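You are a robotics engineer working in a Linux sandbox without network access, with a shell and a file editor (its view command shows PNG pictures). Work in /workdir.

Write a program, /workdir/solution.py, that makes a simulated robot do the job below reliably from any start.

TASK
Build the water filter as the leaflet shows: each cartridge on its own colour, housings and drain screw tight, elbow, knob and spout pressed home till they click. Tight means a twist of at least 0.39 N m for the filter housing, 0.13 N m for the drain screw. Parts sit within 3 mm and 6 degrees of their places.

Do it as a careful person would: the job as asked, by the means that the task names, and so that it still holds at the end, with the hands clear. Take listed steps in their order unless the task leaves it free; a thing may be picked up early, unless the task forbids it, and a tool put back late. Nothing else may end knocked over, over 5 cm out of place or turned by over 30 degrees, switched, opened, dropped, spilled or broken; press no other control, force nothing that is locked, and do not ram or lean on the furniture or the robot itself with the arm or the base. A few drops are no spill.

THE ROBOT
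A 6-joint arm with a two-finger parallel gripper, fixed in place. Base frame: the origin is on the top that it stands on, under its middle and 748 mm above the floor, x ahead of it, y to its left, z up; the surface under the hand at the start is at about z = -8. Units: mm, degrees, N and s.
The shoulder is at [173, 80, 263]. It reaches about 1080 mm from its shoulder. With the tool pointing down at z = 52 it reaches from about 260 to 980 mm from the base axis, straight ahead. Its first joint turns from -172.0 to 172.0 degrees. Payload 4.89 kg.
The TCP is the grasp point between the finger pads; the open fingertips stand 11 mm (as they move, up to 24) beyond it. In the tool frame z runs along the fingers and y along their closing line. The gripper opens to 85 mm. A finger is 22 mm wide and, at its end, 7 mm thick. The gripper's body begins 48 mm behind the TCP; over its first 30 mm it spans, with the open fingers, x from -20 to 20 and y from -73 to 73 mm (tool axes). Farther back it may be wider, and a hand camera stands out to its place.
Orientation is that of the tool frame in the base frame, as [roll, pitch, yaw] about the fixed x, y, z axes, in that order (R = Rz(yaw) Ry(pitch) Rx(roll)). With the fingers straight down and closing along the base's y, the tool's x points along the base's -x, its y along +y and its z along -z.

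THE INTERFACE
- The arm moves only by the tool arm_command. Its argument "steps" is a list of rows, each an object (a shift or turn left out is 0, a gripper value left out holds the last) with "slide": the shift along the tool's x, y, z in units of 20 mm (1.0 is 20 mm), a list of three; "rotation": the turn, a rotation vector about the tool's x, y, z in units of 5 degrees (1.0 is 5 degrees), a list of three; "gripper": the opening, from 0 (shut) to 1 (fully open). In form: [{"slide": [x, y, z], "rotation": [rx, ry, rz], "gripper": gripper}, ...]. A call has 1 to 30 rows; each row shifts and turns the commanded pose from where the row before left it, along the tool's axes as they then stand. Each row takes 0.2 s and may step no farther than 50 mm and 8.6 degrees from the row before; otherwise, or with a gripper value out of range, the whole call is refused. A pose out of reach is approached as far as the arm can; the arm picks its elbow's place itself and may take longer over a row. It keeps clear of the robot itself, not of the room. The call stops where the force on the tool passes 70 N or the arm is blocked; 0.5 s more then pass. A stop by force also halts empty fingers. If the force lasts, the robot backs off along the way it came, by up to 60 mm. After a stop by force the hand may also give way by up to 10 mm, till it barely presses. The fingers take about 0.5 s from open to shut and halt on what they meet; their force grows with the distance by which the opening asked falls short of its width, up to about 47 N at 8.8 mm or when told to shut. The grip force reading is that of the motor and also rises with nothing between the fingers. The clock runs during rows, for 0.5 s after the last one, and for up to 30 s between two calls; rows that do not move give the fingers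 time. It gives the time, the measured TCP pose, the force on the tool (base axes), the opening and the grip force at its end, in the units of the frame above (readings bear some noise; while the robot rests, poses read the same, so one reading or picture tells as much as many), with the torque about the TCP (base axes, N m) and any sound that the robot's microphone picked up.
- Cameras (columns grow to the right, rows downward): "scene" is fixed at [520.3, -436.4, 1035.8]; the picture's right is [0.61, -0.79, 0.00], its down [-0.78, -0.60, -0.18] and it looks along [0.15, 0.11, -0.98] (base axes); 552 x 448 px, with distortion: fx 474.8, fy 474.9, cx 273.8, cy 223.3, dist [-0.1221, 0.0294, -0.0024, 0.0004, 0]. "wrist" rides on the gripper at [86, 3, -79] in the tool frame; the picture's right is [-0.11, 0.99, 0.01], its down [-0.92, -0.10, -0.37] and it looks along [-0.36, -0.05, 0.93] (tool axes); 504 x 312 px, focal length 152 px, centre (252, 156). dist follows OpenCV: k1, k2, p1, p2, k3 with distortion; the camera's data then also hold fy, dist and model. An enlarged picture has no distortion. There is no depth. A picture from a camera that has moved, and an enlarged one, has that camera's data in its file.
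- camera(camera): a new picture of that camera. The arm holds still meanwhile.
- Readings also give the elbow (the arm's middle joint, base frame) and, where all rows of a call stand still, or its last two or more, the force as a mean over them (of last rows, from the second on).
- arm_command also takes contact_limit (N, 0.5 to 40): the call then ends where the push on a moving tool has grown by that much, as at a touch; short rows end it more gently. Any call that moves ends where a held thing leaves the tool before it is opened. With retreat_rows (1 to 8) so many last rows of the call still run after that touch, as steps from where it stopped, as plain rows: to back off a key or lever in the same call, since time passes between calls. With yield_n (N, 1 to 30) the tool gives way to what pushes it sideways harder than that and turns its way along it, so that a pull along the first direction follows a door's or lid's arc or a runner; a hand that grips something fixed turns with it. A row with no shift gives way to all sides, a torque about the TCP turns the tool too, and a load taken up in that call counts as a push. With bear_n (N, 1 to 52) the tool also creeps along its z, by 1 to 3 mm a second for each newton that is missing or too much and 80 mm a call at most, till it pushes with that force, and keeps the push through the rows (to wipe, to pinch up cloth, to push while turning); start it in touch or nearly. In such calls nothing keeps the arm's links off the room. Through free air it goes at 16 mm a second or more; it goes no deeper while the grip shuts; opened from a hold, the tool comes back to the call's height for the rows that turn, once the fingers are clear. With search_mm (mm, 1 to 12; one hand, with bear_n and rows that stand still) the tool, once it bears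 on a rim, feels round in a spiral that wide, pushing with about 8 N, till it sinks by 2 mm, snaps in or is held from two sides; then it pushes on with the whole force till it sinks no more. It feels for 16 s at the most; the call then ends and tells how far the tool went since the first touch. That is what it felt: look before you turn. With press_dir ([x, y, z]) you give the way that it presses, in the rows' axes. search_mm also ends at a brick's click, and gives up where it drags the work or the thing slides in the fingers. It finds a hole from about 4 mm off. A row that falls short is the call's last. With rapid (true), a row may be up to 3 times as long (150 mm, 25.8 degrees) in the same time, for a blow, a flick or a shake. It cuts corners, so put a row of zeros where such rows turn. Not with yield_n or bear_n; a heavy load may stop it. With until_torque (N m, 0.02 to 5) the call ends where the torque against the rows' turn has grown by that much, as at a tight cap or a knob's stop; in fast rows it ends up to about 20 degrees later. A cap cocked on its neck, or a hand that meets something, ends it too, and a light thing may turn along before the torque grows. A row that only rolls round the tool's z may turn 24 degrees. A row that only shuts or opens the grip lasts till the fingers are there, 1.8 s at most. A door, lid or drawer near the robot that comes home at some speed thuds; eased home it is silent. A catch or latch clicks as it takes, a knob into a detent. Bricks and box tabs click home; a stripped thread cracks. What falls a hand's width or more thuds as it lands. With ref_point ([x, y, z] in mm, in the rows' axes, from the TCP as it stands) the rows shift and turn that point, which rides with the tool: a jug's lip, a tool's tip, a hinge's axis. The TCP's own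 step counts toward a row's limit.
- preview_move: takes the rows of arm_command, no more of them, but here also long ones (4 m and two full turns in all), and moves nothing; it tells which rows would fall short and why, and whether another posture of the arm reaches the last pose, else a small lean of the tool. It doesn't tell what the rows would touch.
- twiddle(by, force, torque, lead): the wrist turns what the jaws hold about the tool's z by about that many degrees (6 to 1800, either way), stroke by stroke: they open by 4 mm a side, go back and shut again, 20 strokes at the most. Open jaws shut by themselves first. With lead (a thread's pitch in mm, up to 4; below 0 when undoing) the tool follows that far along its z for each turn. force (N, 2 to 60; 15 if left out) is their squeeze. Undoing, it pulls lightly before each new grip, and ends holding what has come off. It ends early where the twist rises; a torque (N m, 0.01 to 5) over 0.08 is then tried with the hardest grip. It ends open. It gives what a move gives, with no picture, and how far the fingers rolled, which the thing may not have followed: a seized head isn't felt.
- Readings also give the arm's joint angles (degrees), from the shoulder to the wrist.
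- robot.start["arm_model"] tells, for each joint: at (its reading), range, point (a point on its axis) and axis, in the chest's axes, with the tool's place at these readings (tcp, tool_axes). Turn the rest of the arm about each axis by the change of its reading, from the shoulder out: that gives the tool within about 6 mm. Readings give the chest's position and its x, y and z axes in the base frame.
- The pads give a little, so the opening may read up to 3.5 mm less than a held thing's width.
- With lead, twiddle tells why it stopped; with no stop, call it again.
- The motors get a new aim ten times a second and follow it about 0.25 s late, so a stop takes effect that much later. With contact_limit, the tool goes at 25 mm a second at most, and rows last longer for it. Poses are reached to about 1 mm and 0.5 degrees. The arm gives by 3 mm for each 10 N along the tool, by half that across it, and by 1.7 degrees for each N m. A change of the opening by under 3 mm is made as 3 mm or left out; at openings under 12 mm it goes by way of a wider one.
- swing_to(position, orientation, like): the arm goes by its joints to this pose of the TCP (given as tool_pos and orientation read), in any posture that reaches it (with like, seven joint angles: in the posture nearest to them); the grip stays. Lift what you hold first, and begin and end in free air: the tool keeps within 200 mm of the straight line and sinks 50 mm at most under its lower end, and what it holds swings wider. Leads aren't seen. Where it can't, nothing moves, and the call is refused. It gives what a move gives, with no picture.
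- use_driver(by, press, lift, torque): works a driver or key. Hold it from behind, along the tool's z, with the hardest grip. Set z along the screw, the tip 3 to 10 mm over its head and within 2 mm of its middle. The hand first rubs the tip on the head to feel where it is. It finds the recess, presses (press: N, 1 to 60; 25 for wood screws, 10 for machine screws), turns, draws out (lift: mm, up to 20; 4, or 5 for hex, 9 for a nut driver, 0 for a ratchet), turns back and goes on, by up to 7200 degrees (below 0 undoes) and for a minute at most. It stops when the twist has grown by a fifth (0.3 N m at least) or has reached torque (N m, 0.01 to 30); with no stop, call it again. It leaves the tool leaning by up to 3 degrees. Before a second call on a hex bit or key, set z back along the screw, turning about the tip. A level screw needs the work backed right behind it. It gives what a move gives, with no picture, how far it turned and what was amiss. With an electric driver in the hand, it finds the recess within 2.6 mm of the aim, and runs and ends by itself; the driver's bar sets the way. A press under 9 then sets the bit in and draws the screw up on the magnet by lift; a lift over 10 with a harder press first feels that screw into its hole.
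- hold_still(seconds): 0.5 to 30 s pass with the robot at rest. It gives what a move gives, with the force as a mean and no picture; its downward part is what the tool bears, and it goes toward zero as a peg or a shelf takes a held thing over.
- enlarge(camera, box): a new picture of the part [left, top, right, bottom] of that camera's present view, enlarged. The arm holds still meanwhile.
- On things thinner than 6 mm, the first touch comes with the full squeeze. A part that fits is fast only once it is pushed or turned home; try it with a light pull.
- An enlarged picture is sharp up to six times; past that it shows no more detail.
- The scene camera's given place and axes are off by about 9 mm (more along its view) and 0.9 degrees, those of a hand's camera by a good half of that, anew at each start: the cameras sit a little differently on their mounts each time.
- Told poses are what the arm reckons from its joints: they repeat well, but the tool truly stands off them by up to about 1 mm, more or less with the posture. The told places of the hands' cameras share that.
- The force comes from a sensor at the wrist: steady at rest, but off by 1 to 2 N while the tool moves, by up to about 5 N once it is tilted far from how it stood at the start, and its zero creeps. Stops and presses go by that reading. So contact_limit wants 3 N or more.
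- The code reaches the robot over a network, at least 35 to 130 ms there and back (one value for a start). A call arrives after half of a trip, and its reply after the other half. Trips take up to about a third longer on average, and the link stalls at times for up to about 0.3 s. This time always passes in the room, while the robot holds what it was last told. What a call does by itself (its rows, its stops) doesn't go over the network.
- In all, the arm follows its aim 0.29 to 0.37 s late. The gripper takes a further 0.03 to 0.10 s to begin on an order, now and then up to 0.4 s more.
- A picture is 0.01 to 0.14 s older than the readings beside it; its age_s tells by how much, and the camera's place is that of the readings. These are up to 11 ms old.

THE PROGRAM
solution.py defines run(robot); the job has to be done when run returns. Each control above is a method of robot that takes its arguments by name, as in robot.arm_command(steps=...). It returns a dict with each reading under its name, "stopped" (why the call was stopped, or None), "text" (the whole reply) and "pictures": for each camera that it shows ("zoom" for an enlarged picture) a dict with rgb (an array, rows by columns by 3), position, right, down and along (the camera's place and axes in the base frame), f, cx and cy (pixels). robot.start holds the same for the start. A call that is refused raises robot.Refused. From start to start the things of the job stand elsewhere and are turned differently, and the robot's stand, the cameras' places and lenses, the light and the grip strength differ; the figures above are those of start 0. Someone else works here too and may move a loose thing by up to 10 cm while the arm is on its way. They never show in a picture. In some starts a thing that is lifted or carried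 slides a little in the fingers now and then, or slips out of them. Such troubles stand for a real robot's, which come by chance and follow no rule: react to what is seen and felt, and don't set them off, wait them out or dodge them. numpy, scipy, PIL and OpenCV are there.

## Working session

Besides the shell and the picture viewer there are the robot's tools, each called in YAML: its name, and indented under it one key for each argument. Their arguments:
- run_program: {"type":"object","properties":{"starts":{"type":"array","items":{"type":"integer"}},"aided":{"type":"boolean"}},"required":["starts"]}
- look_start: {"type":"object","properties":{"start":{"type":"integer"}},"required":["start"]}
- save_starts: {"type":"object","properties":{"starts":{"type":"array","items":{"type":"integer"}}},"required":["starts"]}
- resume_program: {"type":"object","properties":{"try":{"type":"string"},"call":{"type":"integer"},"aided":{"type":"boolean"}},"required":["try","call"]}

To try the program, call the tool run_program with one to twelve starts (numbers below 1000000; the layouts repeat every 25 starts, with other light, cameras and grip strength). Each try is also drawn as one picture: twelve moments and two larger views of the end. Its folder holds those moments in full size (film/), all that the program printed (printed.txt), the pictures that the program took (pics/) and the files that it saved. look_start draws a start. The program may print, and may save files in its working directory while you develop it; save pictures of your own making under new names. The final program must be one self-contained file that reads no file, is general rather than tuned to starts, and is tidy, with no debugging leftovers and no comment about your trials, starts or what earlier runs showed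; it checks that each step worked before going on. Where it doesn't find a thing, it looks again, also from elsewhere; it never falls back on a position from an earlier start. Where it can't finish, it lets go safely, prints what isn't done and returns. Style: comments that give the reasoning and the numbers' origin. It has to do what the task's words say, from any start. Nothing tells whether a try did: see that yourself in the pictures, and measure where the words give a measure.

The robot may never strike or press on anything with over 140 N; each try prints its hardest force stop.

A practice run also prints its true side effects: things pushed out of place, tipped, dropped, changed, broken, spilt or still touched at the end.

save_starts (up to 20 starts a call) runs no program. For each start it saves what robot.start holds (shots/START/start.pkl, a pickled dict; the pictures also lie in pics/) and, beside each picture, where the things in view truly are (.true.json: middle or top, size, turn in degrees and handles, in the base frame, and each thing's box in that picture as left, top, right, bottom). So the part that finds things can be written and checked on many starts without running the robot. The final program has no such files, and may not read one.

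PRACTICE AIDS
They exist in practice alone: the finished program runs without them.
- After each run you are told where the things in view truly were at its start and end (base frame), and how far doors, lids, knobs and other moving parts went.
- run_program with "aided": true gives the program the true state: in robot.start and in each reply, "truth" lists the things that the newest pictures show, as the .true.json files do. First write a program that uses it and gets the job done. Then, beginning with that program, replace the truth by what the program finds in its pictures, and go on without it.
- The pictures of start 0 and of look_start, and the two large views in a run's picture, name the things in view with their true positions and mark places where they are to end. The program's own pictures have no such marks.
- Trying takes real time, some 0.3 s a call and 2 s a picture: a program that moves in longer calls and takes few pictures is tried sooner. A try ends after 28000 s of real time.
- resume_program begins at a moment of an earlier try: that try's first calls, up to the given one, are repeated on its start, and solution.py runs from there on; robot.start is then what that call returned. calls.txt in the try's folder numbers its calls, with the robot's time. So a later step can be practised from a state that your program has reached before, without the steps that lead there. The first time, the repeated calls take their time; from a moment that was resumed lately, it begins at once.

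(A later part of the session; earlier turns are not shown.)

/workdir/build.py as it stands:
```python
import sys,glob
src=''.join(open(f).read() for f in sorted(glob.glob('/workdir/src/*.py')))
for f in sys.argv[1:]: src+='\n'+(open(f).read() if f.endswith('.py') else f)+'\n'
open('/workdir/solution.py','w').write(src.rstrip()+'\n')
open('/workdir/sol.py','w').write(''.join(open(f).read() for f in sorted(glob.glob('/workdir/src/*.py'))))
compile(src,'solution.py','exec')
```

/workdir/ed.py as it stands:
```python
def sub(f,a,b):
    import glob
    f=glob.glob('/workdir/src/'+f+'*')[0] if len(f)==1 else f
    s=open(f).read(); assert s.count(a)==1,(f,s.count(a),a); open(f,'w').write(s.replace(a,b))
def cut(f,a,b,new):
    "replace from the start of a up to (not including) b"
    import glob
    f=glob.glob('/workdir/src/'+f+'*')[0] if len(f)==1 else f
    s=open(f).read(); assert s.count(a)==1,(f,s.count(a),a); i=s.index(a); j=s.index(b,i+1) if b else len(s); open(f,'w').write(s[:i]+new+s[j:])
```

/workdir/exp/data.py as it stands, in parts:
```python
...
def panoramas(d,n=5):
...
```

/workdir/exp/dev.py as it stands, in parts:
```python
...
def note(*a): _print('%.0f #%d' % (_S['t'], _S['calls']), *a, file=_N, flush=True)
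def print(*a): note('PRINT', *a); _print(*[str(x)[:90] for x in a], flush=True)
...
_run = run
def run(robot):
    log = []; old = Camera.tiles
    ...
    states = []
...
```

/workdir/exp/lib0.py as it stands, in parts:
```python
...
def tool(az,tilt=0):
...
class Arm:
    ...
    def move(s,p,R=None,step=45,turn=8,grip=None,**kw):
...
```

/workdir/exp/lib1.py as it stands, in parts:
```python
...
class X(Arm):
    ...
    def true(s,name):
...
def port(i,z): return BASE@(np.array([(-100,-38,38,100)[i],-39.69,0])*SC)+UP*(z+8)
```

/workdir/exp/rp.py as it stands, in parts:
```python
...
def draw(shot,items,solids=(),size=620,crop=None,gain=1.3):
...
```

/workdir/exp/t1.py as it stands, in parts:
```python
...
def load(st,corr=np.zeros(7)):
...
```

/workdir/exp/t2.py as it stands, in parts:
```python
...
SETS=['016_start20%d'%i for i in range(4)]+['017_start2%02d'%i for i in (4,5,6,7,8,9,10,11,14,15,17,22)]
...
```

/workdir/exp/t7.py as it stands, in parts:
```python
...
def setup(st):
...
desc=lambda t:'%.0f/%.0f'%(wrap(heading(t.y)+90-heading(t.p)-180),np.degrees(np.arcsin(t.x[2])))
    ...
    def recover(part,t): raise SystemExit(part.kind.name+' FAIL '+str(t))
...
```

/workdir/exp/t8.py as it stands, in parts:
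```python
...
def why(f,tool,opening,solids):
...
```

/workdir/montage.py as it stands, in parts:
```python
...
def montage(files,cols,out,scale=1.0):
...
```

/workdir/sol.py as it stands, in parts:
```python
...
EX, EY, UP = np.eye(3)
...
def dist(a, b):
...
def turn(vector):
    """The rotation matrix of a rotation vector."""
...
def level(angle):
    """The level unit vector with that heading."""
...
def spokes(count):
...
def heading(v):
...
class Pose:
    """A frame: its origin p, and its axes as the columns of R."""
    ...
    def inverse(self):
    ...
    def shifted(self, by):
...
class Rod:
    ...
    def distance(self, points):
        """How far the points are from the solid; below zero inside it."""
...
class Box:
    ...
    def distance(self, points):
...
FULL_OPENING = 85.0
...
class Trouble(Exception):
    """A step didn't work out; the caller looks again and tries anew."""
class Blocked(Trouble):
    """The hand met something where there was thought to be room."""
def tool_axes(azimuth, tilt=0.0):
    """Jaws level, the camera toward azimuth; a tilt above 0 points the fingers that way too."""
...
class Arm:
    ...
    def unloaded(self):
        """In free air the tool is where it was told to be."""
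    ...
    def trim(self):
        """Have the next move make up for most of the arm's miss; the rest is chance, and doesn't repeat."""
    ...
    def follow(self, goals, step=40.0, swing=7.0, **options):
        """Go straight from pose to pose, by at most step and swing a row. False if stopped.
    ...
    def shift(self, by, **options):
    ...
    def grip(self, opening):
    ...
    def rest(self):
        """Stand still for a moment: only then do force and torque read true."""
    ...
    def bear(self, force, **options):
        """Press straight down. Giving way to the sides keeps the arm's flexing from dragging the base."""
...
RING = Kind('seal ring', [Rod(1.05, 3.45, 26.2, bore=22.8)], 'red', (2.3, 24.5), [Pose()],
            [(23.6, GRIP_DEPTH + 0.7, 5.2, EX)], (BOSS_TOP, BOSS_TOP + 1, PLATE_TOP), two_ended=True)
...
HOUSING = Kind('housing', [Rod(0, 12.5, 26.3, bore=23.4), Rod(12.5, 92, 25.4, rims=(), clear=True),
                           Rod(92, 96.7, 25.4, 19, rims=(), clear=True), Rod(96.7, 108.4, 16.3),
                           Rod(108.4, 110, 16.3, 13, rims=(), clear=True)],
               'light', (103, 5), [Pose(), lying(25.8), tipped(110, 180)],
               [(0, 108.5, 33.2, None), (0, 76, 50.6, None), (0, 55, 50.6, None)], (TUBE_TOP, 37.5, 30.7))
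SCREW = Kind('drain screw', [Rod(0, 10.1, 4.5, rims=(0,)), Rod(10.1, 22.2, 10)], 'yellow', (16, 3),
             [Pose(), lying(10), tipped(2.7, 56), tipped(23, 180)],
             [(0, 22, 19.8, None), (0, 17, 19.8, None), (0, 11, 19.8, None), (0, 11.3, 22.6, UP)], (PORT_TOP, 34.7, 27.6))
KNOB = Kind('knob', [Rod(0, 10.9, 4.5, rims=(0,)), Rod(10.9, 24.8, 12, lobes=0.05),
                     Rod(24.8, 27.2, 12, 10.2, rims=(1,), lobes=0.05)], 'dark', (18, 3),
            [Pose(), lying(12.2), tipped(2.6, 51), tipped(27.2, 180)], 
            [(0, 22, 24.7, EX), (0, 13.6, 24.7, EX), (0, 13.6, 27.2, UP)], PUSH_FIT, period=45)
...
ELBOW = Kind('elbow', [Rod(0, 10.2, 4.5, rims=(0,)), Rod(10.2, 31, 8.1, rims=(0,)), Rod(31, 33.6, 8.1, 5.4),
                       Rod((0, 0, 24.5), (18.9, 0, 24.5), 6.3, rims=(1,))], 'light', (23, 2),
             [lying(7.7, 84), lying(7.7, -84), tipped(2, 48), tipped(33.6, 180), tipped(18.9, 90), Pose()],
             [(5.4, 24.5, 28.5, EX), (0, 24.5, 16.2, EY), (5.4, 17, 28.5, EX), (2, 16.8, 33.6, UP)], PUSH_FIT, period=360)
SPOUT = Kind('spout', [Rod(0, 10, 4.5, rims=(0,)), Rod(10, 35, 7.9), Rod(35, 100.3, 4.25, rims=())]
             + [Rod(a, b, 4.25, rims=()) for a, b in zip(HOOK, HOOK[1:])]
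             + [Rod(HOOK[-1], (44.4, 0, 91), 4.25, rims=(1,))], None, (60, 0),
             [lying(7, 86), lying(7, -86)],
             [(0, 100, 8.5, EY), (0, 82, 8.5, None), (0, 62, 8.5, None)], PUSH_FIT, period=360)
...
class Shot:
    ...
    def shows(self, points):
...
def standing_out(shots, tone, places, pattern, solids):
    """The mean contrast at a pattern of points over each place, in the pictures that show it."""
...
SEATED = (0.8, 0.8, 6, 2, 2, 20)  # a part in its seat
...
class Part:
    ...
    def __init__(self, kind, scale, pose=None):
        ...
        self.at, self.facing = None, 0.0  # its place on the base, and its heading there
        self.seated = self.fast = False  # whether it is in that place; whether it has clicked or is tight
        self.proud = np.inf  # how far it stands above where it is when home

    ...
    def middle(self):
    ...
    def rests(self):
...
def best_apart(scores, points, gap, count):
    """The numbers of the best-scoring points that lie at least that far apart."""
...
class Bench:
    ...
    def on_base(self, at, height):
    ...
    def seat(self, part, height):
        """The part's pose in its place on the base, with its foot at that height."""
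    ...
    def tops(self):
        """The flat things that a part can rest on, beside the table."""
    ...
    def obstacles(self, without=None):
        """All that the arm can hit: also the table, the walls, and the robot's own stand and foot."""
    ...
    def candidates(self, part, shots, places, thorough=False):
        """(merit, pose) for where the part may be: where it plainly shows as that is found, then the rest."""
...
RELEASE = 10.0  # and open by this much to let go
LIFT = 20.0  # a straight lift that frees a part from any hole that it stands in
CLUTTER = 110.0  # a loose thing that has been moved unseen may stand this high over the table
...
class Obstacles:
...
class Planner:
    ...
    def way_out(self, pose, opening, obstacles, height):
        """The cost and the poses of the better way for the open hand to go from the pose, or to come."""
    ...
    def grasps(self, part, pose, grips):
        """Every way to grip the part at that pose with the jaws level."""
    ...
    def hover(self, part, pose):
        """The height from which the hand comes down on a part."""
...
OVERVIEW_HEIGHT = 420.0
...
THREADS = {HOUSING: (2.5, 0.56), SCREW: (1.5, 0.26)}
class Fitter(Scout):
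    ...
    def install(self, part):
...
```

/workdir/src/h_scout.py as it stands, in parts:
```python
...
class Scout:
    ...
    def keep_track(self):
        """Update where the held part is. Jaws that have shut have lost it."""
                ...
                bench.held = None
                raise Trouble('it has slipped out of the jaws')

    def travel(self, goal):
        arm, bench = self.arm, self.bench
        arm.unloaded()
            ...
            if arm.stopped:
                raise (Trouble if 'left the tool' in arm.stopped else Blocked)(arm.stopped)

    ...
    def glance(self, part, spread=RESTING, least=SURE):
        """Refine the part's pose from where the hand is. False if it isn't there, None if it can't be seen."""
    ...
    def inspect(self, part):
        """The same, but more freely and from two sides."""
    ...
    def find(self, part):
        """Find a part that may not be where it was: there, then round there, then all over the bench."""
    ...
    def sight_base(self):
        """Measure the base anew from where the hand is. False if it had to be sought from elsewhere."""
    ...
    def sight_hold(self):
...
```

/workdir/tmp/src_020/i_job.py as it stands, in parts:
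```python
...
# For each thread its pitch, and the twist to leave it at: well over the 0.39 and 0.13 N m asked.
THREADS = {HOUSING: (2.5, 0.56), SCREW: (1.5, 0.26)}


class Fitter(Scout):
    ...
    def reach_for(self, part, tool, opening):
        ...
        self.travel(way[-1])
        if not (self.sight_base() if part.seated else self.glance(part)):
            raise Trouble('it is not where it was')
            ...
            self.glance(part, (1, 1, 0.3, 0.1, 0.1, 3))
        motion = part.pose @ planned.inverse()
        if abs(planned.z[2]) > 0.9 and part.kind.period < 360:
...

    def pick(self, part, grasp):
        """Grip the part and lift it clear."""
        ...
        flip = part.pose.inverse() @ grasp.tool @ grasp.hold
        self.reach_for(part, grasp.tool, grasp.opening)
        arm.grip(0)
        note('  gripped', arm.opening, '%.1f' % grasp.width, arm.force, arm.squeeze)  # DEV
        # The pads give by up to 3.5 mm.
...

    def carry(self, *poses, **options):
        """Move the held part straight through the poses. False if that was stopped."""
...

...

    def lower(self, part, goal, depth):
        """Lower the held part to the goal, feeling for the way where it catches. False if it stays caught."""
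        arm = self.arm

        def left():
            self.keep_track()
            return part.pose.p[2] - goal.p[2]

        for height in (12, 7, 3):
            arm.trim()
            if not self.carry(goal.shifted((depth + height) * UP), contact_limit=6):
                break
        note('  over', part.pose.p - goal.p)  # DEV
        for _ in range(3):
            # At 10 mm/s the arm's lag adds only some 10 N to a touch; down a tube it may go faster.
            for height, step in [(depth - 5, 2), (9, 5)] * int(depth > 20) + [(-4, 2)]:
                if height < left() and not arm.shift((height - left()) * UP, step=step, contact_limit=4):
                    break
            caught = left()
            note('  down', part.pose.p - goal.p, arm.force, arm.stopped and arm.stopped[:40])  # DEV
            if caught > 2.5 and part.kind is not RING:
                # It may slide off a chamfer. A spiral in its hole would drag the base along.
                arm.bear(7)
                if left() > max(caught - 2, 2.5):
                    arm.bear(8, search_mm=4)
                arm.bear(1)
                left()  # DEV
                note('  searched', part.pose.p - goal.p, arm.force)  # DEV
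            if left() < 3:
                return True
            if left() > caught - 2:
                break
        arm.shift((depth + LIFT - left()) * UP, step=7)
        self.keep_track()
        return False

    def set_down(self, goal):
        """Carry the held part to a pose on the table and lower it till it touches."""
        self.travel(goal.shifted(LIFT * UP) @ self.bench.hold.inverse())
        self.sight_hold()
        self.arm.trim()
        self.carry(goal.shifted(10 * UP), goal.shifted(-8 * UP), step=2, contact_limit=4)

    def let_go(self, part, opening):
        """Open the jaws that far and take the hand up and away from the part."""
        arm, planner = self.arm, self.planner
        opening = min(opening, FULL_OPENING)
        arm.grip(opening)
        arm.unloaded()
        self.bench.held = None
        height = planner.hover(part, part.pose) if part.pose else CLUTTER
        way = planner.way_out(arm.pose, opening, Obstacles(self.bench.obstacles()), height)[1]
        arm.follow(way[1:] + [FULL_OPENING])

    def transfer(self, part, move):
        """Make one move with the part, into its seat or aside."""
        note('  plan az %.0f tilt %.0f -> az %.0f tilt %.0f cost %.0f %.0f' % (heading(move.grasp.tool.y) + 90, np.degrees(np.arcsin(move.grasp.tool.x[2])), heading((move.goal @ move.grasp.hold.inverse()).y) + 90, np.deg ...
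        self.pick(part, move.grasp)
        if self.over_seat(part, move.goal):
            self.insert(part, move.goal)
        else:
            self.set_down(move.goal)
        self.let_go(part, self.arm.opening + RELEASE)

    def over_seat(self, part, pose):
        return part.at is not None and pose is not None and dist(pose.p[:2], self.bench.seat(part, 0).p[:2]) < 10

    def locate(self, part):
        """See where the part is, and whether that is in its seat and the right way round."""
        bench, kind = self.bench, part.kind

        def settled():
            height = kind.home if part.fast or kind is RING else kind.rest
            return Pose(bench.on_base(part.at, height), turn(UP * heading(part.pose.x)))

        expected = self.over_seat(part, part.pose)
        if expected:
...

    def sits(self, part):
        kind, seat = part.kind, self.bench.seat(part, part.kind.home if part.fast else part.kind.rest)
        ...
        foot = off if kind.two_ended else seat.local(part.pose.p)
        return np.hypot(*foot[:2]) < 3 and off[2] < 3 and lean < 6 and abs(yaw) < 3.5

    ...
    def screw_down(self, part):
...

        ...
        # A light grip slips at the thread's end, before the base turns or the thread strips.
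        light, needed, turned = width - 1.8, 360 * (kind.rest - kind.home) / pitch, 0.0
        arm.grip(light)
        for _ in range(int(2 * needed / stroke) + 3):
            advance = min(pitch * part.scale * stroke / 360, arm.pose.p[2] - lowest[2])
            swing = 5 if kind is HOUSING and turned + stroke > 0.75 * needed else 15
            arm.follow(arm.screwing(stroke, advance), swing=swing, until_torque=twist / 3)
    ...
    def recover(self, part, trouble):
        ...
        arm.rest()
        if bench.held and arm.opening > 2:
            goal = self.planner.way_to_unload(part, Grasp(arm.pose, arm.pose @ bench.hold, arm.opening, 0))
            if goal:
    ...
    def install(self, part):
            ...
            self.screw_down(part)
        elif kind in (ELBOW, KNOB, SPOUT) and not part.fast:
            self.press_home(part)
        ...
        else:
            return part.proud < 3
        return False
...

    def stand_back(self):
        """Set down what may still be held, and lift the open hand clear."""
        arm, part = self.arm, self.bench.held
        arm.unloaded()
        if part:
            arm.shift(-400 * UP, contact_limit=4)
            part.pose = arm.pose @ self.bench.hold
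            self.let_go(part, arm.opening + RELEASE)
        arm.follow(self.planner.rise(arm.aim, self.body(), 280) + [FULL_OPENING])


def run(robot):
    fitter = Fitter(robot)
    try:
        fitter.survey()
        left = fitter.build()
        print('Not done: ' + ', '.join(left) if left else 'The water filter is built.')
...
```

```bash
cd /workdir && python3 - <<'E'
from ed import *
sub('i',"THREADS = {HOUSING: (2.5, 0.56), SCREW: (1.5, 0.26)}\n","THREADS = {HOUSING: (3.0, 0.56), SCREW: (1.75, 0.26)}\nPUSH_FITS = (ELBOW, KNOB, SPOUT)\n")
cut('i',"        if not (self.sight_base() if part.seated","        motion = part.pose @","""        if (self.sight_base() if part.seated else self.glance(part)) is False:
            raise Trouble('it is not where it was')
        if part.seated and part.kind in (SCREW, ELBOW, KNOB):
            self.glance(part, (1, 1, 0.3, 0.1, 0.1, 3))
""")
cut('i',"    def pick(self","    def carry(self",'''    def take_hold(self, part, grasp):
        """Grip the part, and see how it sits in the jaws."""
        arm, bench = self.arm, self.bench
        flip = part.pose.inverse() @ grasp.tool @ grasp.hold
        self.reach_for(part, grasp.tool, grasp.opening)
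        arm.grip(0)
        note('  gripped', arm.opening, '%.1f' % grasp.width, arm.force, arm.squeeze)  # DEV
        part.pose = part.pose @ flip
        lean = 0.7 if abs(part.pose.z[2]) > 0.999 and part.kind is not SPOUT else 3
        # The pads give by up to 3.5 mm. While the part still rests on something its height is
        # known, so one view places it.
        if abs(arm.opening - grasp.width) > 3.5 or self.glance(part, (3, 3, 0.4, lean, lean, 8), 0.28) is False:
            part.failed_grasps.append(grasp.tool)
            arm.grip(grasp.opening - RELEASE)
            raise Trouble('the jaws missed it')
        bench.held, bench.hold = part, arm.pose.inverse() @ part.pose

    def lift(self, by):
        """Lift the held part. False if it is fast in its seat: no part weighs over 2 N, the base ten times that."""
        part = self.bench.held
        if self.carry(part.pose.shifted(by * UP), contact_limit=6) or not self.has_entered(part):
            return True
        self.arm.bear(1)
        self.keep_track()
        part.stuck = True
        return False

''')
cut('i',"    def lower(self","    def set_down(self",'''    def lower(self, part, goal, depth):
        """Lower the held part to the goal, feeling for the way where it catches. False if it stays caught."""
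        arm, kind = self.arm, part.kind
        # A push fit stops short: at a knock it would click home, whichever way it faces.
        end = 1 if kind in PUSH_FITS else -kind.slack - 1

        def left():
            self.keep_track()
            return part.pose.p[2] - goal.p[2]

        for height in (12, 7, 3):
            arm.trim()
            if not self.carry(goal.shifted((depth + height) * UP), contact_limit=6):
                break
        note('  over', part.pose.p - goal.p)  # DEV
        for _ in range(3):
            # At 10 mm/s the arm's lag adds only some 10 N to a touch; down a tube it may go faster.
            for height, step in [(depth - 5, 2), (12, 5)] * int(depth > 20) + [(end, 2)]:
                if height < left() and not arm.shift((height - left()) * UP, step=step, contact_limit=4):
                    break
            caught = left()
            note('  down', part.pose.p - goal.p, arm.force, arm.stopped and arm.stopped[:40])  # DEV
            if caught < 2.5 or kind is RING:
                break
            freed = any(left() < max(caught - 2, 2.5) for _ in self.coax(kind, caught))
            if arm.force[2] > 3:
                arm.shift((arm.pose.p - arm.aim.p) * UP) if kind in PUSH_FITS else arm.bear(1)
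            left()  # DEV
            note('  searched', part.pose.p - goal.p, arm.force)  # DEV
            if left() < 2.5 or not freed:
                break
        return left() < kind.slack or not self.lift(depth + LIFT - left())

    def coax(self, kind, height):
        """Try one way after another to get the held part past the edge that it has caught on at that height."""
        arm = self.arm
        if kind in PUSH_FITS:
            # Only the arm's spring pushes, with 13 N, so the part can't shoot home when it slips in.
            low = arm.pose.shifted(-4 * UP)
            for radius in (0, 1.5, 3):
                arm.follow([low] + [low.shifted(radius * spoke) for spoke in spokes(8) if radius] + [low], step=2)
                note('    wriggled', radius, arm.pose.p - low.p, arm.force)  # DEV
                yield
        else:
            arm.bear(7)
            yield
            # A spiral with the housing already round its boss would drag the base along.
            if kind is not HOUSING or height > 20:
                arm.bear(8, search_mm=4)
                yield

''')
cut('i',"    def set_down(self","    def sits(self",'''    def set_down(self, goal):
        """Carry the held part to a pose on the table and lower it till it touches."""
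        part = self.bench.held
        self.travel(goal.shifted(LIFT * UP) @ self.bench.hold.inverse())
        self.sight_hold()
        self.arm.trim()
        self.carry(goal.shifted(10 * UP), goal.shifted(-8 * UP), step=2, contact_limit=4)
        part.pose = part.pose.shifted((goal.p - part.pose.p) * UP)

    def let_go(self, part, opening):
        """Open the jaws that far and take the hand up and away from the part."""
        arm, planner = self.arm, self.planner
        opening = min(opening, FULL_OPENING)
        arm.grip(opening)
        arm.unloaded()
        self.bench.held = None
        height = planner.hover(part, part.pose) if part.pose else CLUTTER
        cost, way = planner.way_out(arm.pose, opening, Obstacles(self.bench.obstacles()), height)
        note('  slow way out') if cost == np.inf else 0  # DEV
        arm.follow(way[1:] + [FULL_OPENING], **({'contact_limit': 12} if cost == np.inf else {}))

    def transfer(self, part, move):
        """Make one move with the part, into its seat or aside."""
        note('  plan az %.0f tilt %.0f -> az %.0f tilt %.0f cost %.0f %.0f' % (heading(move.grasp.tool.y) + 90, np.degrees(np.arcsin(move.grasp.tool.x[2])), heading((move.goal @ move.grasp.hold.inverse()).y) + 90, np.degrees(np.arcsin((move.goal @ move.grasp.hold.inverse()).x[2])), move.grasp.cost, move.cost), move.goal.p)  # DEV
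        self.take_hold(part, move.grasp)
        self.arm.unloaded()
        if self.lift(LIFT):
            self.insert(part, move.goal) if self.over_seat(part, move.goal) else self.set_down(move.goal)
        self.let_go(part, self.arm.opening + RELEASE)

    def over_seat(self, part, pose, within=10):
        return part.at is not None and pose is not None and dist(pose.p[:2], self.bench.seat(part, 0).p[:2]) < within

    def has_entered(self, part):
        return self.over_seat(part, part.pose, 30) and part.pose.p[2] < self.bench.seat(part, part.kind.entry).p[2] + 5

    def locate(self, part):
        """See where the part is, and whether that is in its seat and the right way round."""
        bench, kind = self.bench, part.kind

        def settle():
            height = kind.home if part.fast or kind is RING else kind.rest
            part.pose = Pose(bench.on_base(part.at, height), turn(UP * heading(part.pose.x)))

        expected = self.over_seat(part, part.pose, 30) and abs(part.pose.z[2]) > 0.8
        if expected:
            settle()
        if not (expected and self.glance(part, SEATED) and self.sits(part)):
            if expected:
                # Work on the part may have dragged the base.
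                self.sight_base()
                settle()
            if part.fast or part.stuck:
                self.inspect(part)
            else:
                part.seated = False
                self.find(part)
        part.seated = part.fast or part.stuck or part.at is not None and self.sits(part)
        if part.seated:
            part.proud = part.middle[2] - (bench.seat(part, kind.home) @ part.shape.middle)[2]
            note('  proud %.1f' % part.proud)  # DEV
            if kind is not RING:
                settle()

''')
sub('i',"off[2] < 3 and lean < 6","off[2] < kind.slack and lean < 6")
sub('e',"        self.seated = self.fast = False  # whether it is in that place; whether it has clicked or is tight\n","        # Whether it is in that place, won't lift out of it, and has clicked or is tight.\n        self.seated = self.stuck = self.fast = False\n")
sub('i',"360 * (kind.rest - kind.home) / pitch","360 * part.scale * (kind.rest - kind.home) / pitch")
sub('i',"min(pitch * part.scale * stroke / 360,","min(pitch * stroke / 360,")
sub('i',"turned + stroke > 0.75 * needed","turned + stroke > 0.7 * needed")
sub('i',"""            self.reach_for(part, grasp.tool, grasp.opening)
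            arm.grip(0)
        else:""","""            upright = self.bench.base.inverse() @ part.pose
            self.take_hold(part, grasp)
            # Its hook's weight makes it lean in its port.
            arm.unloaded()
            self.carry(self.bench.seat(part, SPOUT.rest))
        else:""")
sub('i',"            upright = self.bench.base.inverse() @ part.pose\n","")
sub('i',"        if bench.held and arm.opening > 2:\n","        if bench.held and arm.opening > 2 and not self.has_entered(part):\n")
sub('i',"kind in (ELBOW, KNOB, SPOUT) and not part.fast","kind in PUSH_FITS and not part.fast")
sub('i',"return part.proud < 3","return part.proud < min(kind.slack, 5)")
cut('i',"    def stand_back(self","def run(robot)",'''    def stand_back(self):
        """Set down what may still be held, and take the open hand well clear."""
        arm, part = self.arm, self.bench.held
        arm.unloaded()
        if part:
            arm.shift(-400 * UP, contact_limit=4)
            part.pose = arm.pose @ self.bench.hold
            self.let_go(part, arm.opening + RELEASE)
        bearing = heading(arm.pose.p)
        try:
            self.travel(Pose(520 * level(bearing) + OVERVIEW_HEIGHT * UP, tool_axes(bearing + 180)))
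        except Trouble as trouble:
            print(f'The hand stays where it is: {trouble}')


''')
E
python3 build.py exp/dev.py && sed -n '/def screw_down/,/def tighten/p;/def press_home/,/def install/p' src/i_job.py
```

```text
    def screw_down(self, part):
        """Turn the part down its thread stroke by stroke, and tighten it."""
        arm, bench, kind = self.arm, self.bench, part.kind
        pitch, twist = THREADS[kind]
        _, height, width, _ = kind.grips[0]
        width, opening = width * part.scale, width * part.scale + 8
        lowest = bench.on_base(part.at, kind.home + height - GRIP_DEPTH) + tip_length(width) * UP
        poses = self.planner.rolls(lowest, opening, Obstacles(bench.obstacles(part)))
        stroke = 5 * (len(poses) - 1)
        note('  stroke', stroke)  # DEV
        if stroke < 15:
            raise Trouble('no room to turn it')
        self.reach_for(part, poses[0].shifted(part.scale * (kind.rest - kind.home) * UP), opening)
        first, idle = arm.q[5], arm.torque[2]

        def regrip(closed):
            arm.unloaded()
            back = arm.screwing(first - arm.q[5])[:-1] + [Pose(arm.pose.p, poses[0].R)] * 2
            arm.follow([opening] + back + [closed], swing=22)

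        # A light grip slips at the thread's end, before the base turns or the thread strips.
        light, needed, turned = width - 1.8, 360 * part.scale * (kind.rest - kind.home) / pitch, 0.0
        arm.grip(light)
        for _ in range(int(2 * needed / stroke) + 3):
            advance = min(pitch * stroke / 360, arm.pose.p[2] - lowest[2])
            swing = 5 if kind is HOUSING and turned + stroke > 0.7 * needed else 15
            arm.follow(arm.screwing(stroke, advance), swing=swing, until_torque=twist / 3)
            turned += arm.q[5] - first
            note('  turned %.0f' % turned, arm.pose.p - lowest, arm.force, arm.torque[2], arm.opening, arm.squeeze, arm.stopped and arm.stopped[:40]) if kind is HOUSING or arm.stopped or turned % 360 < stroke else 0  # DEV
            if arm.stopped or arm.torque[2] > idle + twist / 3:
                regrip(0)
                part.fast = self.tighten(idle + twist, min(0.7 * stroke, 40), 12 * (kind is HOUSING))
                if part.fast:
                    break
            regrip(light)
        self.let_go(part, opening)

    def tighten(self, twist, room, weight):
    def press_home(self, part):
        """Press the part down till it clicks: the spout by its pipe, the others with the shut fingertips."""
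        arm, planner, others = self.arm, self.planner, self.bench.obstacles(part)
        if part.kind is SPOUT:
            grasp = next(planner.picks(part, part.pose, planner.grasps(part, part.pose, SPOUT.grips[:1]), others), None)
            if grasp is None:
                raise Trouble('no way to grip it')
            self.take_hold(part, grasp)
            # Its hook's weight makes it lean in its port.
            arm.unloaded()
            self.carry(self.bench.seat(part, SPOUT.rest))
        else:
            poses = planner.rolls(part.pose @ ((2 * part.shape.middle[2] + tip_length(0)) * UP), 0, Obstacles(others))
            self.reach_for(part, poses[len(poses) // 2].shifted(5 * UP), 0)
            arm.shift(-10 * UP, step=2, contact_limit=4)
        # A push fit takes up to 49 N; the last pushes add to the 52 N that bearing gives at most.
        for force in (10, 25, 40, 52, 52, None, None, None):
            if force:
                arm.bear(force)
            else:
                arm.shift(-1.5 * UP)
            note('  press', force, arm.pose.p, arm.force, arm.heard)  # DEV
            part.fast = 'snap' in arm.heard or 'click' in arm.heard
            if part.fast:
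                break
        arm.bear(1)
        self.let_go(part, arm.opening + STRADDLE * (part.kind is SPOUT))

    def recover(self, part, trouble):
        """Free the hand, and see how things stand now."""
        arm, bench = self.arm, self.bench
        arm.rest()
        if bench.held and arm.opening > 2 and not self.has_entered(part):
            goal = self.planner.way_to_unload(part, Grasp(arm.pose, arm.pose @ bench.hold, arm.opening, 0))
            if goal:
                self.set_down(goal)
            else:
                self.carry(part.pose.shifted(-400 * UP), contact_limit=4)
        if arm.opening < FULL_OPENING - 3 or isinstance(trouble, Blocked):
            self.let_go(part, arm.opening + RELEASE)
        if isinstance(trouble, Blocked):
            near = [other for other in bench.parts if other is not part and other.pose and not other.seated
                    and dist(other.middle[:2], arm.pose.p[:2]) < 200]
            self.sight_base()
            for other in near:
                self.find(other)
        self.locate(part)

    def work_on(self, part, step):
        """Repeat the step, which tells when there is no more to do, and get over any trouble. False if it fails."""
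        trouble = None
        for _ in range(12):
            try:
                if trouble or not part.pose:
                    self.recover(part, trouble)
                    trouble = None
                if step(part):
                    return True
                self.locate(part)
            except Trouble as new:
                print(f'{part.kind.name}: {new}')
                trouble = new
        return False

    def install(self, part):
```

```bash
cd /workdir && export OMP_NUM_THREADS=1 OPENBLAS_NUM_THREADS=1 && python3 - <<'E'
from ed import *
cut('i',"    def lift(self","    def carry(self",'''    def lift(self, by):
        """Lift the held part free. No part weighs over 2 N, so a harder pull means that it is caught."""
        arm, part, start = self.arm, self.bench.held, self.arm.pose
        arm.shift(by * UP, contact_limit=6)
        self.keep_track()
        if arm.stopped and dist(arm.pose.p, start.p) < by - LIFT / 2:
            part.stuck = part.kind in THREADS and self.has_entered(part)
            part.failed_grasps.append(start)
            arm.bear(1)
            self.keep_track()
            self.bench.held = None
            raise Trouble("it doesn't come up")

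''')
sub('h','''                raise Trouble('it has slipped out of the jaws')
''','''                raise Trouble('it has slipped out of the jaws')
            if 'left the tool' in str(self.arm.stopped):
                raise Trouble('it is slipping')
''')
sub('h',"raise (Trouble if 'left the tool' in arm.stopped else Blocked)(arm.stopped)","raise Blocked(arm.stopped)")
sub('i','''        self.arm.unloaded()
        if self.lift(LIFT):
            self.insert(part, move.goal) if self.over_seat(part, move.goal) else self.set_down(move.goal)
''','''        self.lift(LIFT)
        if self.over_seat(part, move.goal):
            self.insert(part, move.goal)
        else:
            self.set_down(move.goal)
''')
sub('i','''            if arm.force[2] > 3:
                arm.shift((arm.pose.p - arm.aim.p) * UP) if kind in PUSH_FITS else arm.bear(1)
            left()  # DEV
''','')
sub('i','''        return left() < kind.slack or not self.lift(depth + LIFT - left())
''','''        if left() < kind.slack:
            return True
        self.lift(depth + LIFT - left())
        return False
''')
cut('i',"            low = arm.pose.shifted(-4 * UP)","    def set_down(self",'''            low = arm.aim.shifted((arm.pose.p[2] - arm.aim.p[2] - 4) * UP)
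            for radius in (0, 1.5, 3):
                arm.follow([low] + [low.shifted(radius * spoke) for spoke in spokes(8) if radius] + [low], step=2)
                note('    wriggled', radius, arm.pose.p - low.p, arm.force)  # DEV
                arm.shift((arm.pose.p - arm.aim.p) * UP)
                yield
        else:
            # A spiral with the housing already round its boss would drag the base along.
            for options in [{}] + [{'search_mm': 4}] * int(kind is not HOUSING or height > 20):
                arm.bear(7, **options)
                arm.bear(1)
                yield

''')
sub('i','''        # A push fit takes up to 49 N; the last pushes add to the 52 N that bearing gives at most.
''','''        # A push fit takes up to 49 N; the last pushes add to the 52 N that bearing gives at most.
        start = arm.pose
''')
sub('i','''            if part.fast:
                break
        arm.bear(1)
''','''            if part.fast or dist(arm.pose.p, start.p) > 10:
                break
        arm.bear(1)
''')
cut('i',"        trouble = None\n        for _ in range(12):","    def install(self",'''        trouble, troubles = None, []
        for _ in range(14):
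            try:
                if trouble or not part.pose:
                    self.recover(part, trouble)
                    trouble = None
                if step(part):
                    return True
                self.locate(part)
            except Trouble as new:
                print(f'{part.kind.name}: {new}')
                trouble = new
                troubles.append(str(new))
                if troubles.count(str(new)) == 5:
                    break
        return False

''')
E
python3 build.py exp/dev.py && time python3 exp/t7.py 2>&1 | cut -c1-420
```

```text
200: |ring -21/0>-17/-0 c2/7 5s |elbo 106/-10>-48/38 c7/36 |elbo 42/-10>74/-10 c2/7 |spou 34/-40>-103/-44 c8/34 [] total 31s
201: |ring -15/0>-9/0 c5/9 5s |hous -156/30>-18/-60 c34/37 |elbo -28/-20>-23/-20 c8/79 (table) 8s |elbo -23/40>-44/-50 c12/45 |elbo 53/-20>-28/-20 c6/11 [] total 37s
202: |ring 5/0>-6/0 c3/8 5s |knob -11/0>-28/0 c3/6 (table) |elbo -134/30>-31/-60 c14/47 |elbo 65/-20>-8/-20 c6/11 [] total 29s
203: |ring -28/0>-11/0 c7/11 4s |elbo 1/-30>-35/-30 c11/89 (table) |elbo -34/50>-73/-40 c13/51 |elbo -156/-10>-102/-10 c6/38 |elbo -11/20>53/20 c3/7 [] total 32s
204: |ring -22/0>-18/0 c6/11 5s |elbo -140/40>-37/-50 c19/53 |elbo 60/-20>-25/-20 c6/12 [] total 30s
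205: |ring -0/0>-13/-0 c6/11 4s |tube -17/0>-15/0 c1/2 4s |elbo -51/-10>-23/-10 c36/110 (table) |elbo 66/30>-47/-60 c14/47 |elbo 50/-30>-24/-30 c8/12 [] total 35s
206: |ring -0/0>-12/0 c5/10 4s |elbo 86/30>-20/30 c9/83 (table) |elbo -21/-40>135/50 c12/48 |elbo 52/-20>-20/-20 c6/11 [] total 28s
207: |ring -31/0>-12/0 c3/8 5s |hous 39/0>-14/-0 c3/42 (table) 5s |elbo -2/-20>-15/-20 c8/81 (table) |elbo -15/-40>-61/50 c12/47 |elbo 33/30>-37/30 c7/11 [] total 32s
208: |ring -6/0>-16/0 c5/10 5s |hous -106/-30>-104/60 c17/27 |hous 42/30>-21/30 c7/43 (table) |elbo -14/50>-65/-40 c14/54 |elbo 32/20>115/20 c6/38 |elbo 26/20>79/20 c3/8 [] total 35s
209: |ring -22/0>-20/-0 c4/9 5s |tube -10/0>-7/0 c1/2 4s |hous 8/10>-15/10 c4/40 (table) 4s |elbo -89/20>-14/20 c17/92 (table) 4s |elbo -103/50>-20/-40 c13/47 |elbo 77/-30>-12/-30 c8/13 [] total 37s
210: |ring -4/0>-15/0 c6/11 4s |elbo -8/-20>-24/-20 c14/89 (table) |elbo 65/50>-13/-40 c13/48 |elbo 84/-30>-8/-30 c8/13 [] total 29s
211: |ring -1/0>-11/0 c7/11 4s |hous 40/10>-12/10 c4/39 (table) 5s |elbo -9/-10>-11/-10 c8/81 (table) |elbo -11/40>-48/-50 c12/46 |elbo 49/-20>-40/-20 c6/11 [] total 34s
214: |ring -1/0>94/-0 c4/12 5s |hous 17/20>-18/20 c5/40 (table) 4s elbow FAIL no way to grip it total 28s
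215: |ring -6/0>-19/-0 c7/12 4s |hous -166/30>-9/-60 c28/32 |scre -9/-30>-12/-30 c11/50 (table) |elbo -12/-40>-51/50 c12/49 |elbo -135/20>-66/20 c7/37 |elbo 23/-10>67/-10 c2/7 [] total 26s
217: |ring -34/0>-15/0 c5/10 5s |hous -44/-30>70/60 c23/28 |elbo 16/30>-83/-60 c30/90 6s |elbo -165/0>9/-0 c6/36 |elbo -82/-10>-112/-10 c3/9 [] total 40s
elbow: no way to grip it
222: |ring -8/0>-16/0 c7/12 5s |knob -34/0>-25/-0 c16/19 (table) |elbo -63/40>-45/-50 c13/46 |elbo 52/-20>-23/-20 c6/12 [] total 27s
real	4m21.012s
user	8m28.126s
sys	0m0.197s
```

```bash
cd /workdir && export OMP_NUM_THREADS=1 OPENBLAS_NUM_THREADS=1 && rm -f tmp/m1.png && cat > tmp/t.py <<'E'
import sys; sys.path+=['.','exp']
from t8 import *
from rp import draw,montage
f=setup(214); b=f.bench
p=[p for p in b.parts if p.kind is ELBOW][0]
print(p.middle,p.pose.z,p.pose.x,np.hypot(*p.middle[:2]),b.scale,[round(t.distance(p.pose@p.shape.skin).min(),1) for t in b.tops()+b.walls+b.boards])
print([t for t in json.load(open('shots/14/pics/000_scene.true.json')) if 'elbow' in str(t)] if os.path.exists('shots/14/pics/000_scene.true.json') else os.listdir('shots/14'))
p.skews=[0,-15,15,-30,30]
for r in sorted([(why(f,g.tool,g.opening,b.obstacles()),desc(g.tool),round(g.width)) for g in f.planner.grasps(p,p.pose,p.kind.grips)],reverse=True)[:16:2]: print(r)
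P,B,s=panoramas('runs/017_start214')
montage([draw(sh,[(p.shape,p.pose)],crop=p.middle+90*spokes(8)) for sh in P if sh.shows(p.middle)],3,'tmp/m1.png')
E
python3 tmp/t.py
```

```text
[ 762.2 -260.2   34.6] [0.7 0.3 0.7] [ 0.6  0.2 -0.7] 805.3782894305125 1.1749145259734826 [np.float64(-1.1), np.float64(142.0), np.float64(149.0), np.float64(336.0), np.float64(340.5), np.float64(601.6), np.float64(144.9)]
[]
((np.float64(-1.5), 'Rod', '[89.3 27.9 40.3]', '[ 7.5 21.  19.5  3.8]'), '11/10', 19)
((np.float64(-1.5), 'Rod', '[89.3 27.9 40.3]', '[ -7.5 -21.   19.5   3.8]'), '-169/0', 19)
((np.float64(-1.7), 'Rod', '[89.3 27.9 43.5]', '[-7.5 21.  19.5  3.8]'), '-169/20', 19)
((np.float64(-1.7), 'Rod', '[89.3 27.9 43.5]', '[ -7.5 -21.   19.5   3.8]'), '11/20', 19)
((np.float64(-1.9), 'Rod', '[89.3 27.9 40.3]', '[ 7.5 21.  19.5  3.8]'), '-169/10', 19)
((np.float64(-2.5), 'Rod', '[89.3 27.9 43.5]', '[-7.5 21.  19.5  3.8]'), '-169/30', 19)
((np.float64(-2.5), 'Rod', '[89.3 27.9 43.5]', '[ -7.5 -21.   19.5   3.8]'), '11/30', 19)
((np.float64(-3.0), 'Rod', '[89.3 27.9 40.3]', '[ 7.5 21.  14.9  3.8]'), '-154/-20', 19)
```

View /workdir/tmp/m1.png

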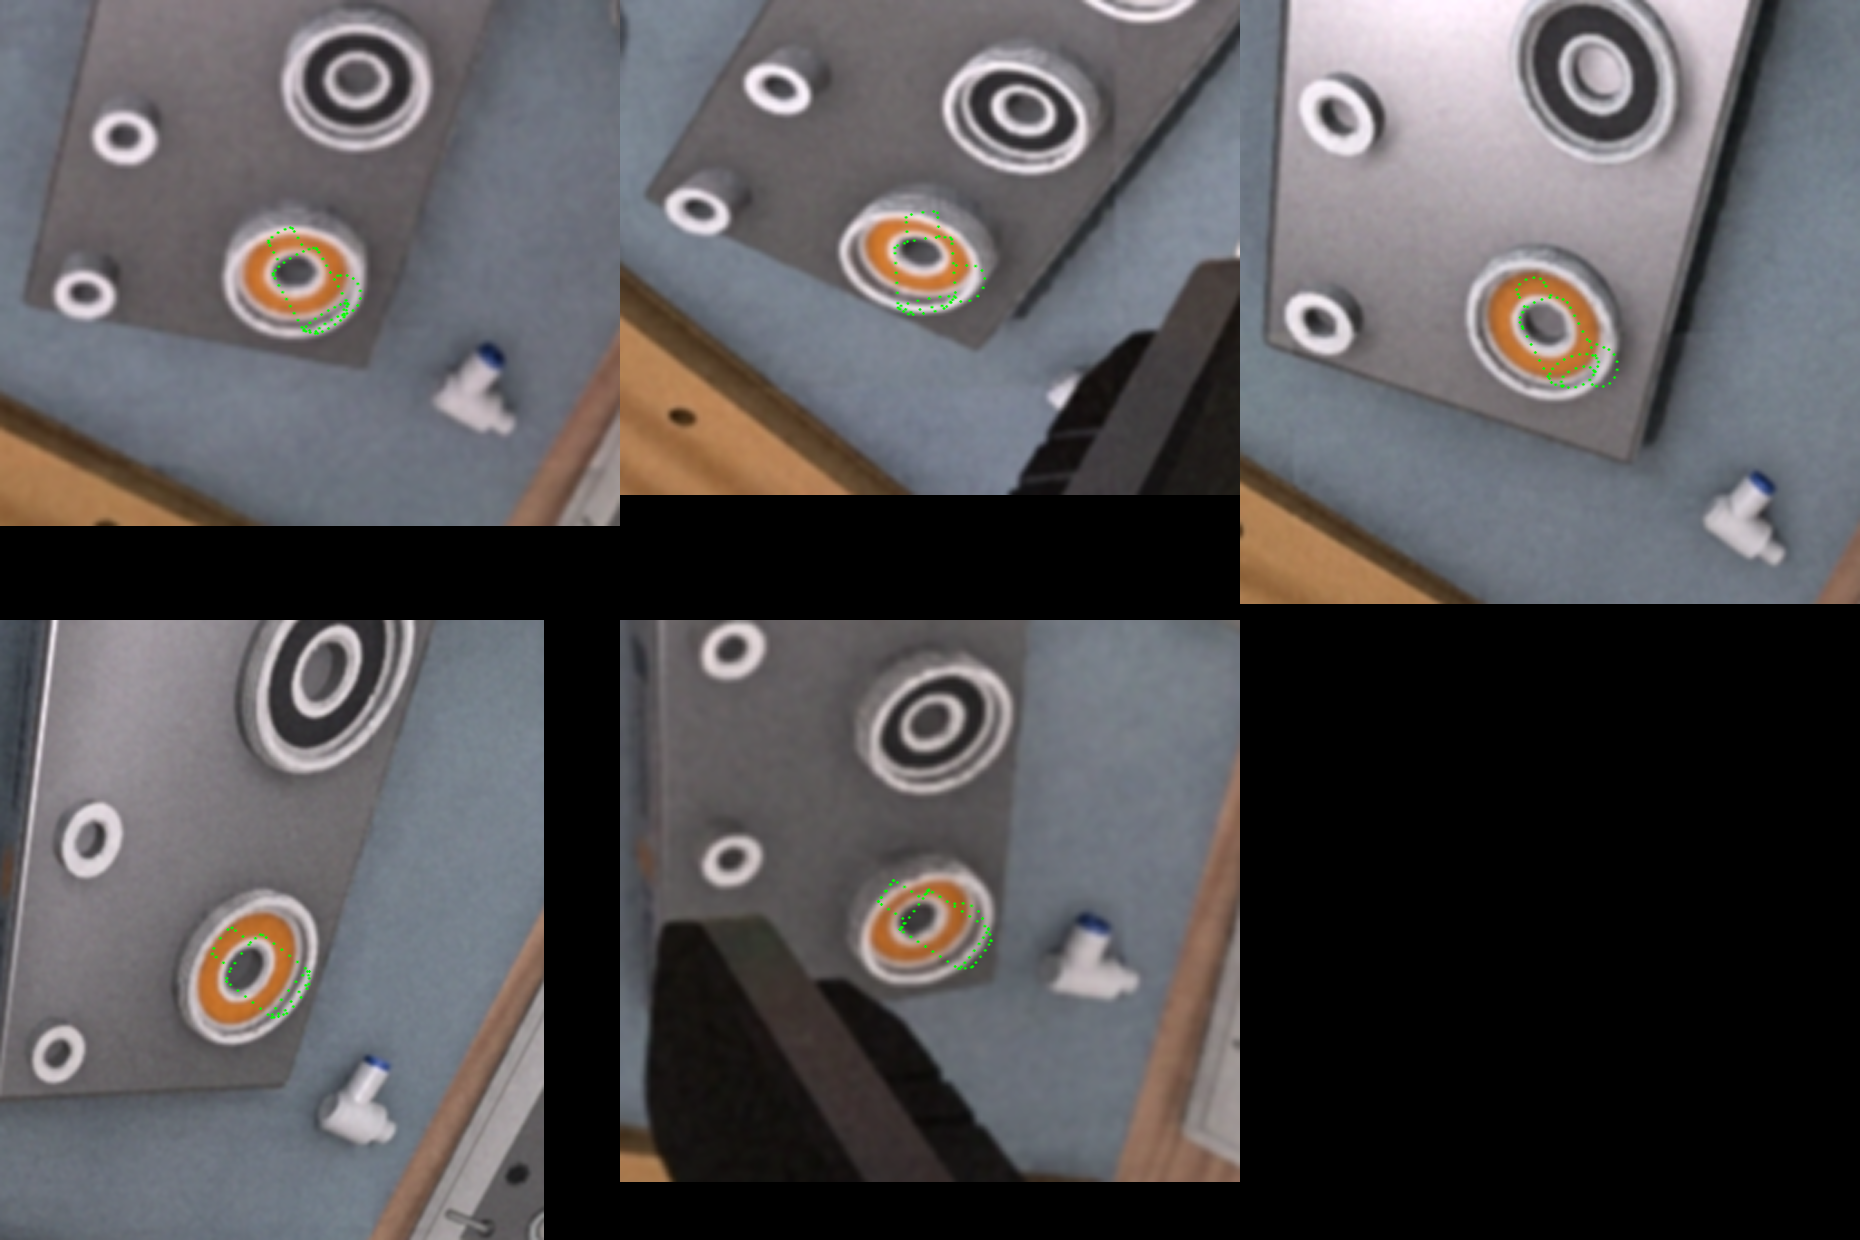

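```bash
cd /workdir && export OMP_NUM_THREADS=1 OPENBLAS_NUM_THREADS=1 && rm -f tmp/m1.png && cat > tmp/t.py <<'E'
import sys; sys.path+=['.','exp']
from t8 import *
from t2 import SETS
def one(d):
    st=int(d[-3:]); f=setup(st); b=f.bench; P,B,s=panoramas('runs/'+d); out='%d'%st
    places=b.places(b.base.p,BENCH_RADIUS)
    for p in b.parts:
        if p.kind not in (ELBOW,KNOB,SCREW): continue
        solids=b.solids(p); rest=p.rests()[0]; kind=p.kind
        height, radius = np.multiply(kind.core, s); core=rest@(height*UP)
        tc=p.pose@(height*UP)
        if st==214 and kind is ELBOW:
            pl=b.places(b.on_base(np.array([135,100,0]),0),40); pl=pl[pl[:,2]<b.table+1]
            m,pose=next(b.candidates(p,P,pl)); tc=pose@(height*UP); out+=' local %.2f'%m
            p.pose=pose; pickle.dump(b,open('tmp/bench214.pkl','wb'))
        inner, outer = (standing_out(P, kind.tone, places, core[2] * UP + size * spokes(count), solids) for size, count in ((radius, 5), (radius + 26, 9)))
        out+=' |'+kind.name
        for merit in (inner,np.maximum(inner-outer,0)):
            S=list(best_apart(merit,places,24,80)); D=[dist(places[k,:2],tc[:2]) for k in S]; k=int(np.argmin(D))
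            out+=' rank %d d%.0f m%.2f'%(k,D[k],merit[S[k]]/255)
    return out+' n=%d'%(6+len(places)//6000)
from multiprocessing import Pool
for l in Pool(2).imap(one,SETS): print(l,flush=True)
E
python3 tmp/t.py
```

```text
200 |knob rank 0 d12 m1.00 rank 2 d7 m0.81 |drain screw rank 2 d9 m0.80 rank 1 d6 m0.77 |elbow rank 0 d9 m1.00 rank 17 d11 m0.52 n=17
201 |knob rank 0 d12 m1.00 rank 1 d6 m0.84 |drain screw rank 0 d7 m1.00 rank 0 d5 m0.91 |elbow rank 32 d15 m0.92 rank 1 d14 m0.76 n=16
202 |knob rank 4 d7 m1.00 rank 45 d11 m0.50 |drain screw rank 0 d5 m1.00 rank 0 d6 m0.94 |elbow rank 0 d10 m1.00 rank 1 d7 m0.87 n=17
203 |knob rank 0 d13 m1.00 rank 32 d8 m0.51 |drain screw rank 0 d6 m1.00 rank 0 d6 m0.92 |elbow rank 0 d7 m1.00 rank 1 d6 m0.88 n=16
204 |knob rank 0 d10 m1.00 rank 0 d7 m0.82 |drain screw rank 0 d6 m1.00 rank 0 d3 m0.80 |elbow rank 0 d7 m1.00 rank 4 d14 m0.79 n=17
205 |knob rank 0 d12 m1.00 rank 10 d7 m0.62 |drain screw rank 0 d7 m1.00 rank 0 d1 m0.94 |elbow rank 18 d11 m0.97 rank 4 d3 m0.72 n=17
206 |knob rank 0 d10 m1.00 rank 60 d15 m0.45 |drain screw rank 0 d6 m1.00 rank 0 d5 m0.97 |elbow rank 0 d3 m1.00 rank 1 d8 m0.82 n=18
207 |knob rank 0 d12 m1.00 rank 1 d3 m0.76 |drain screw rank 0 d10 m1.00 rank 0 d7 m0.85 |elbow rank 1 d8 m1.00 rank 10 d5 m0.66 n=17
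208 |knob rank 0 d9 m1.00 rank 0 d9 m0.92 |drain screw rank 0 d5 m1.00 rank 0 d5 m0.94 |elbow rank 1 d5 m1.00 rank 2 d6 m0.72 n=18
209 |knob rank 0 d7 m1.00 rank 2 d6 m0.80 |drain screw rank 0 d4 m1.00 rank 2 d4 m0.70 |elbow rank 0 d12 m1.00 rank 3 d9 m0.74 n=17
210 |knob rank 0 d11 m1.00 rank 10 d5 m0.60 |drain screw rank 0 d6 m1.00 rank 0 d6 m0.84 |elbow rank 25 d7 m0.82 rank 3 d13 m0.73 n=17
211 |knob rank 0 d12 m1.00 rank 0 d2 m0.81 |drain screw rank 0 d8 m1.00 rank 0 d6 m0.93 |elbow rank 5 d14 m1.00 rank 11 d4 m0.62 n=17
214 |knob rank 0 d5 m1.00 rank 0 d11 m0.86 |drain screw rank 0 d7 m1.00 rank 0 d5 m0.94 local 0.39 |elbow rank 29 d7 m0.96 rank 31 d7 m0.47 n=17
215 |knob rank 0 d12 m1.00 rank 0 d7 m0.83 |drain screw rank 0 d3 m1.00 rank 0 d3 m0.87 |elbow rank 1 d12 m1.00 rank 1 d13 m0.82 n=17
217 |knob rank 2 d12 m0.91 rank 72 d46 m0.43 |drain screw rank 0 d7 m1.00 rank 1 d7 m0.79 |elbow rank 12 d11 m0.98 rank 4 d11 m0.75 n=18
222 |knob rank 2 d5 m1.00 rank 35 d17 m0.52 |drain screw rank 0 d10 m1.00 rank 1 d5 m0.82 |elbow rank 2 d8 m1.00 rank 1 d12 m0.90 n=17
```

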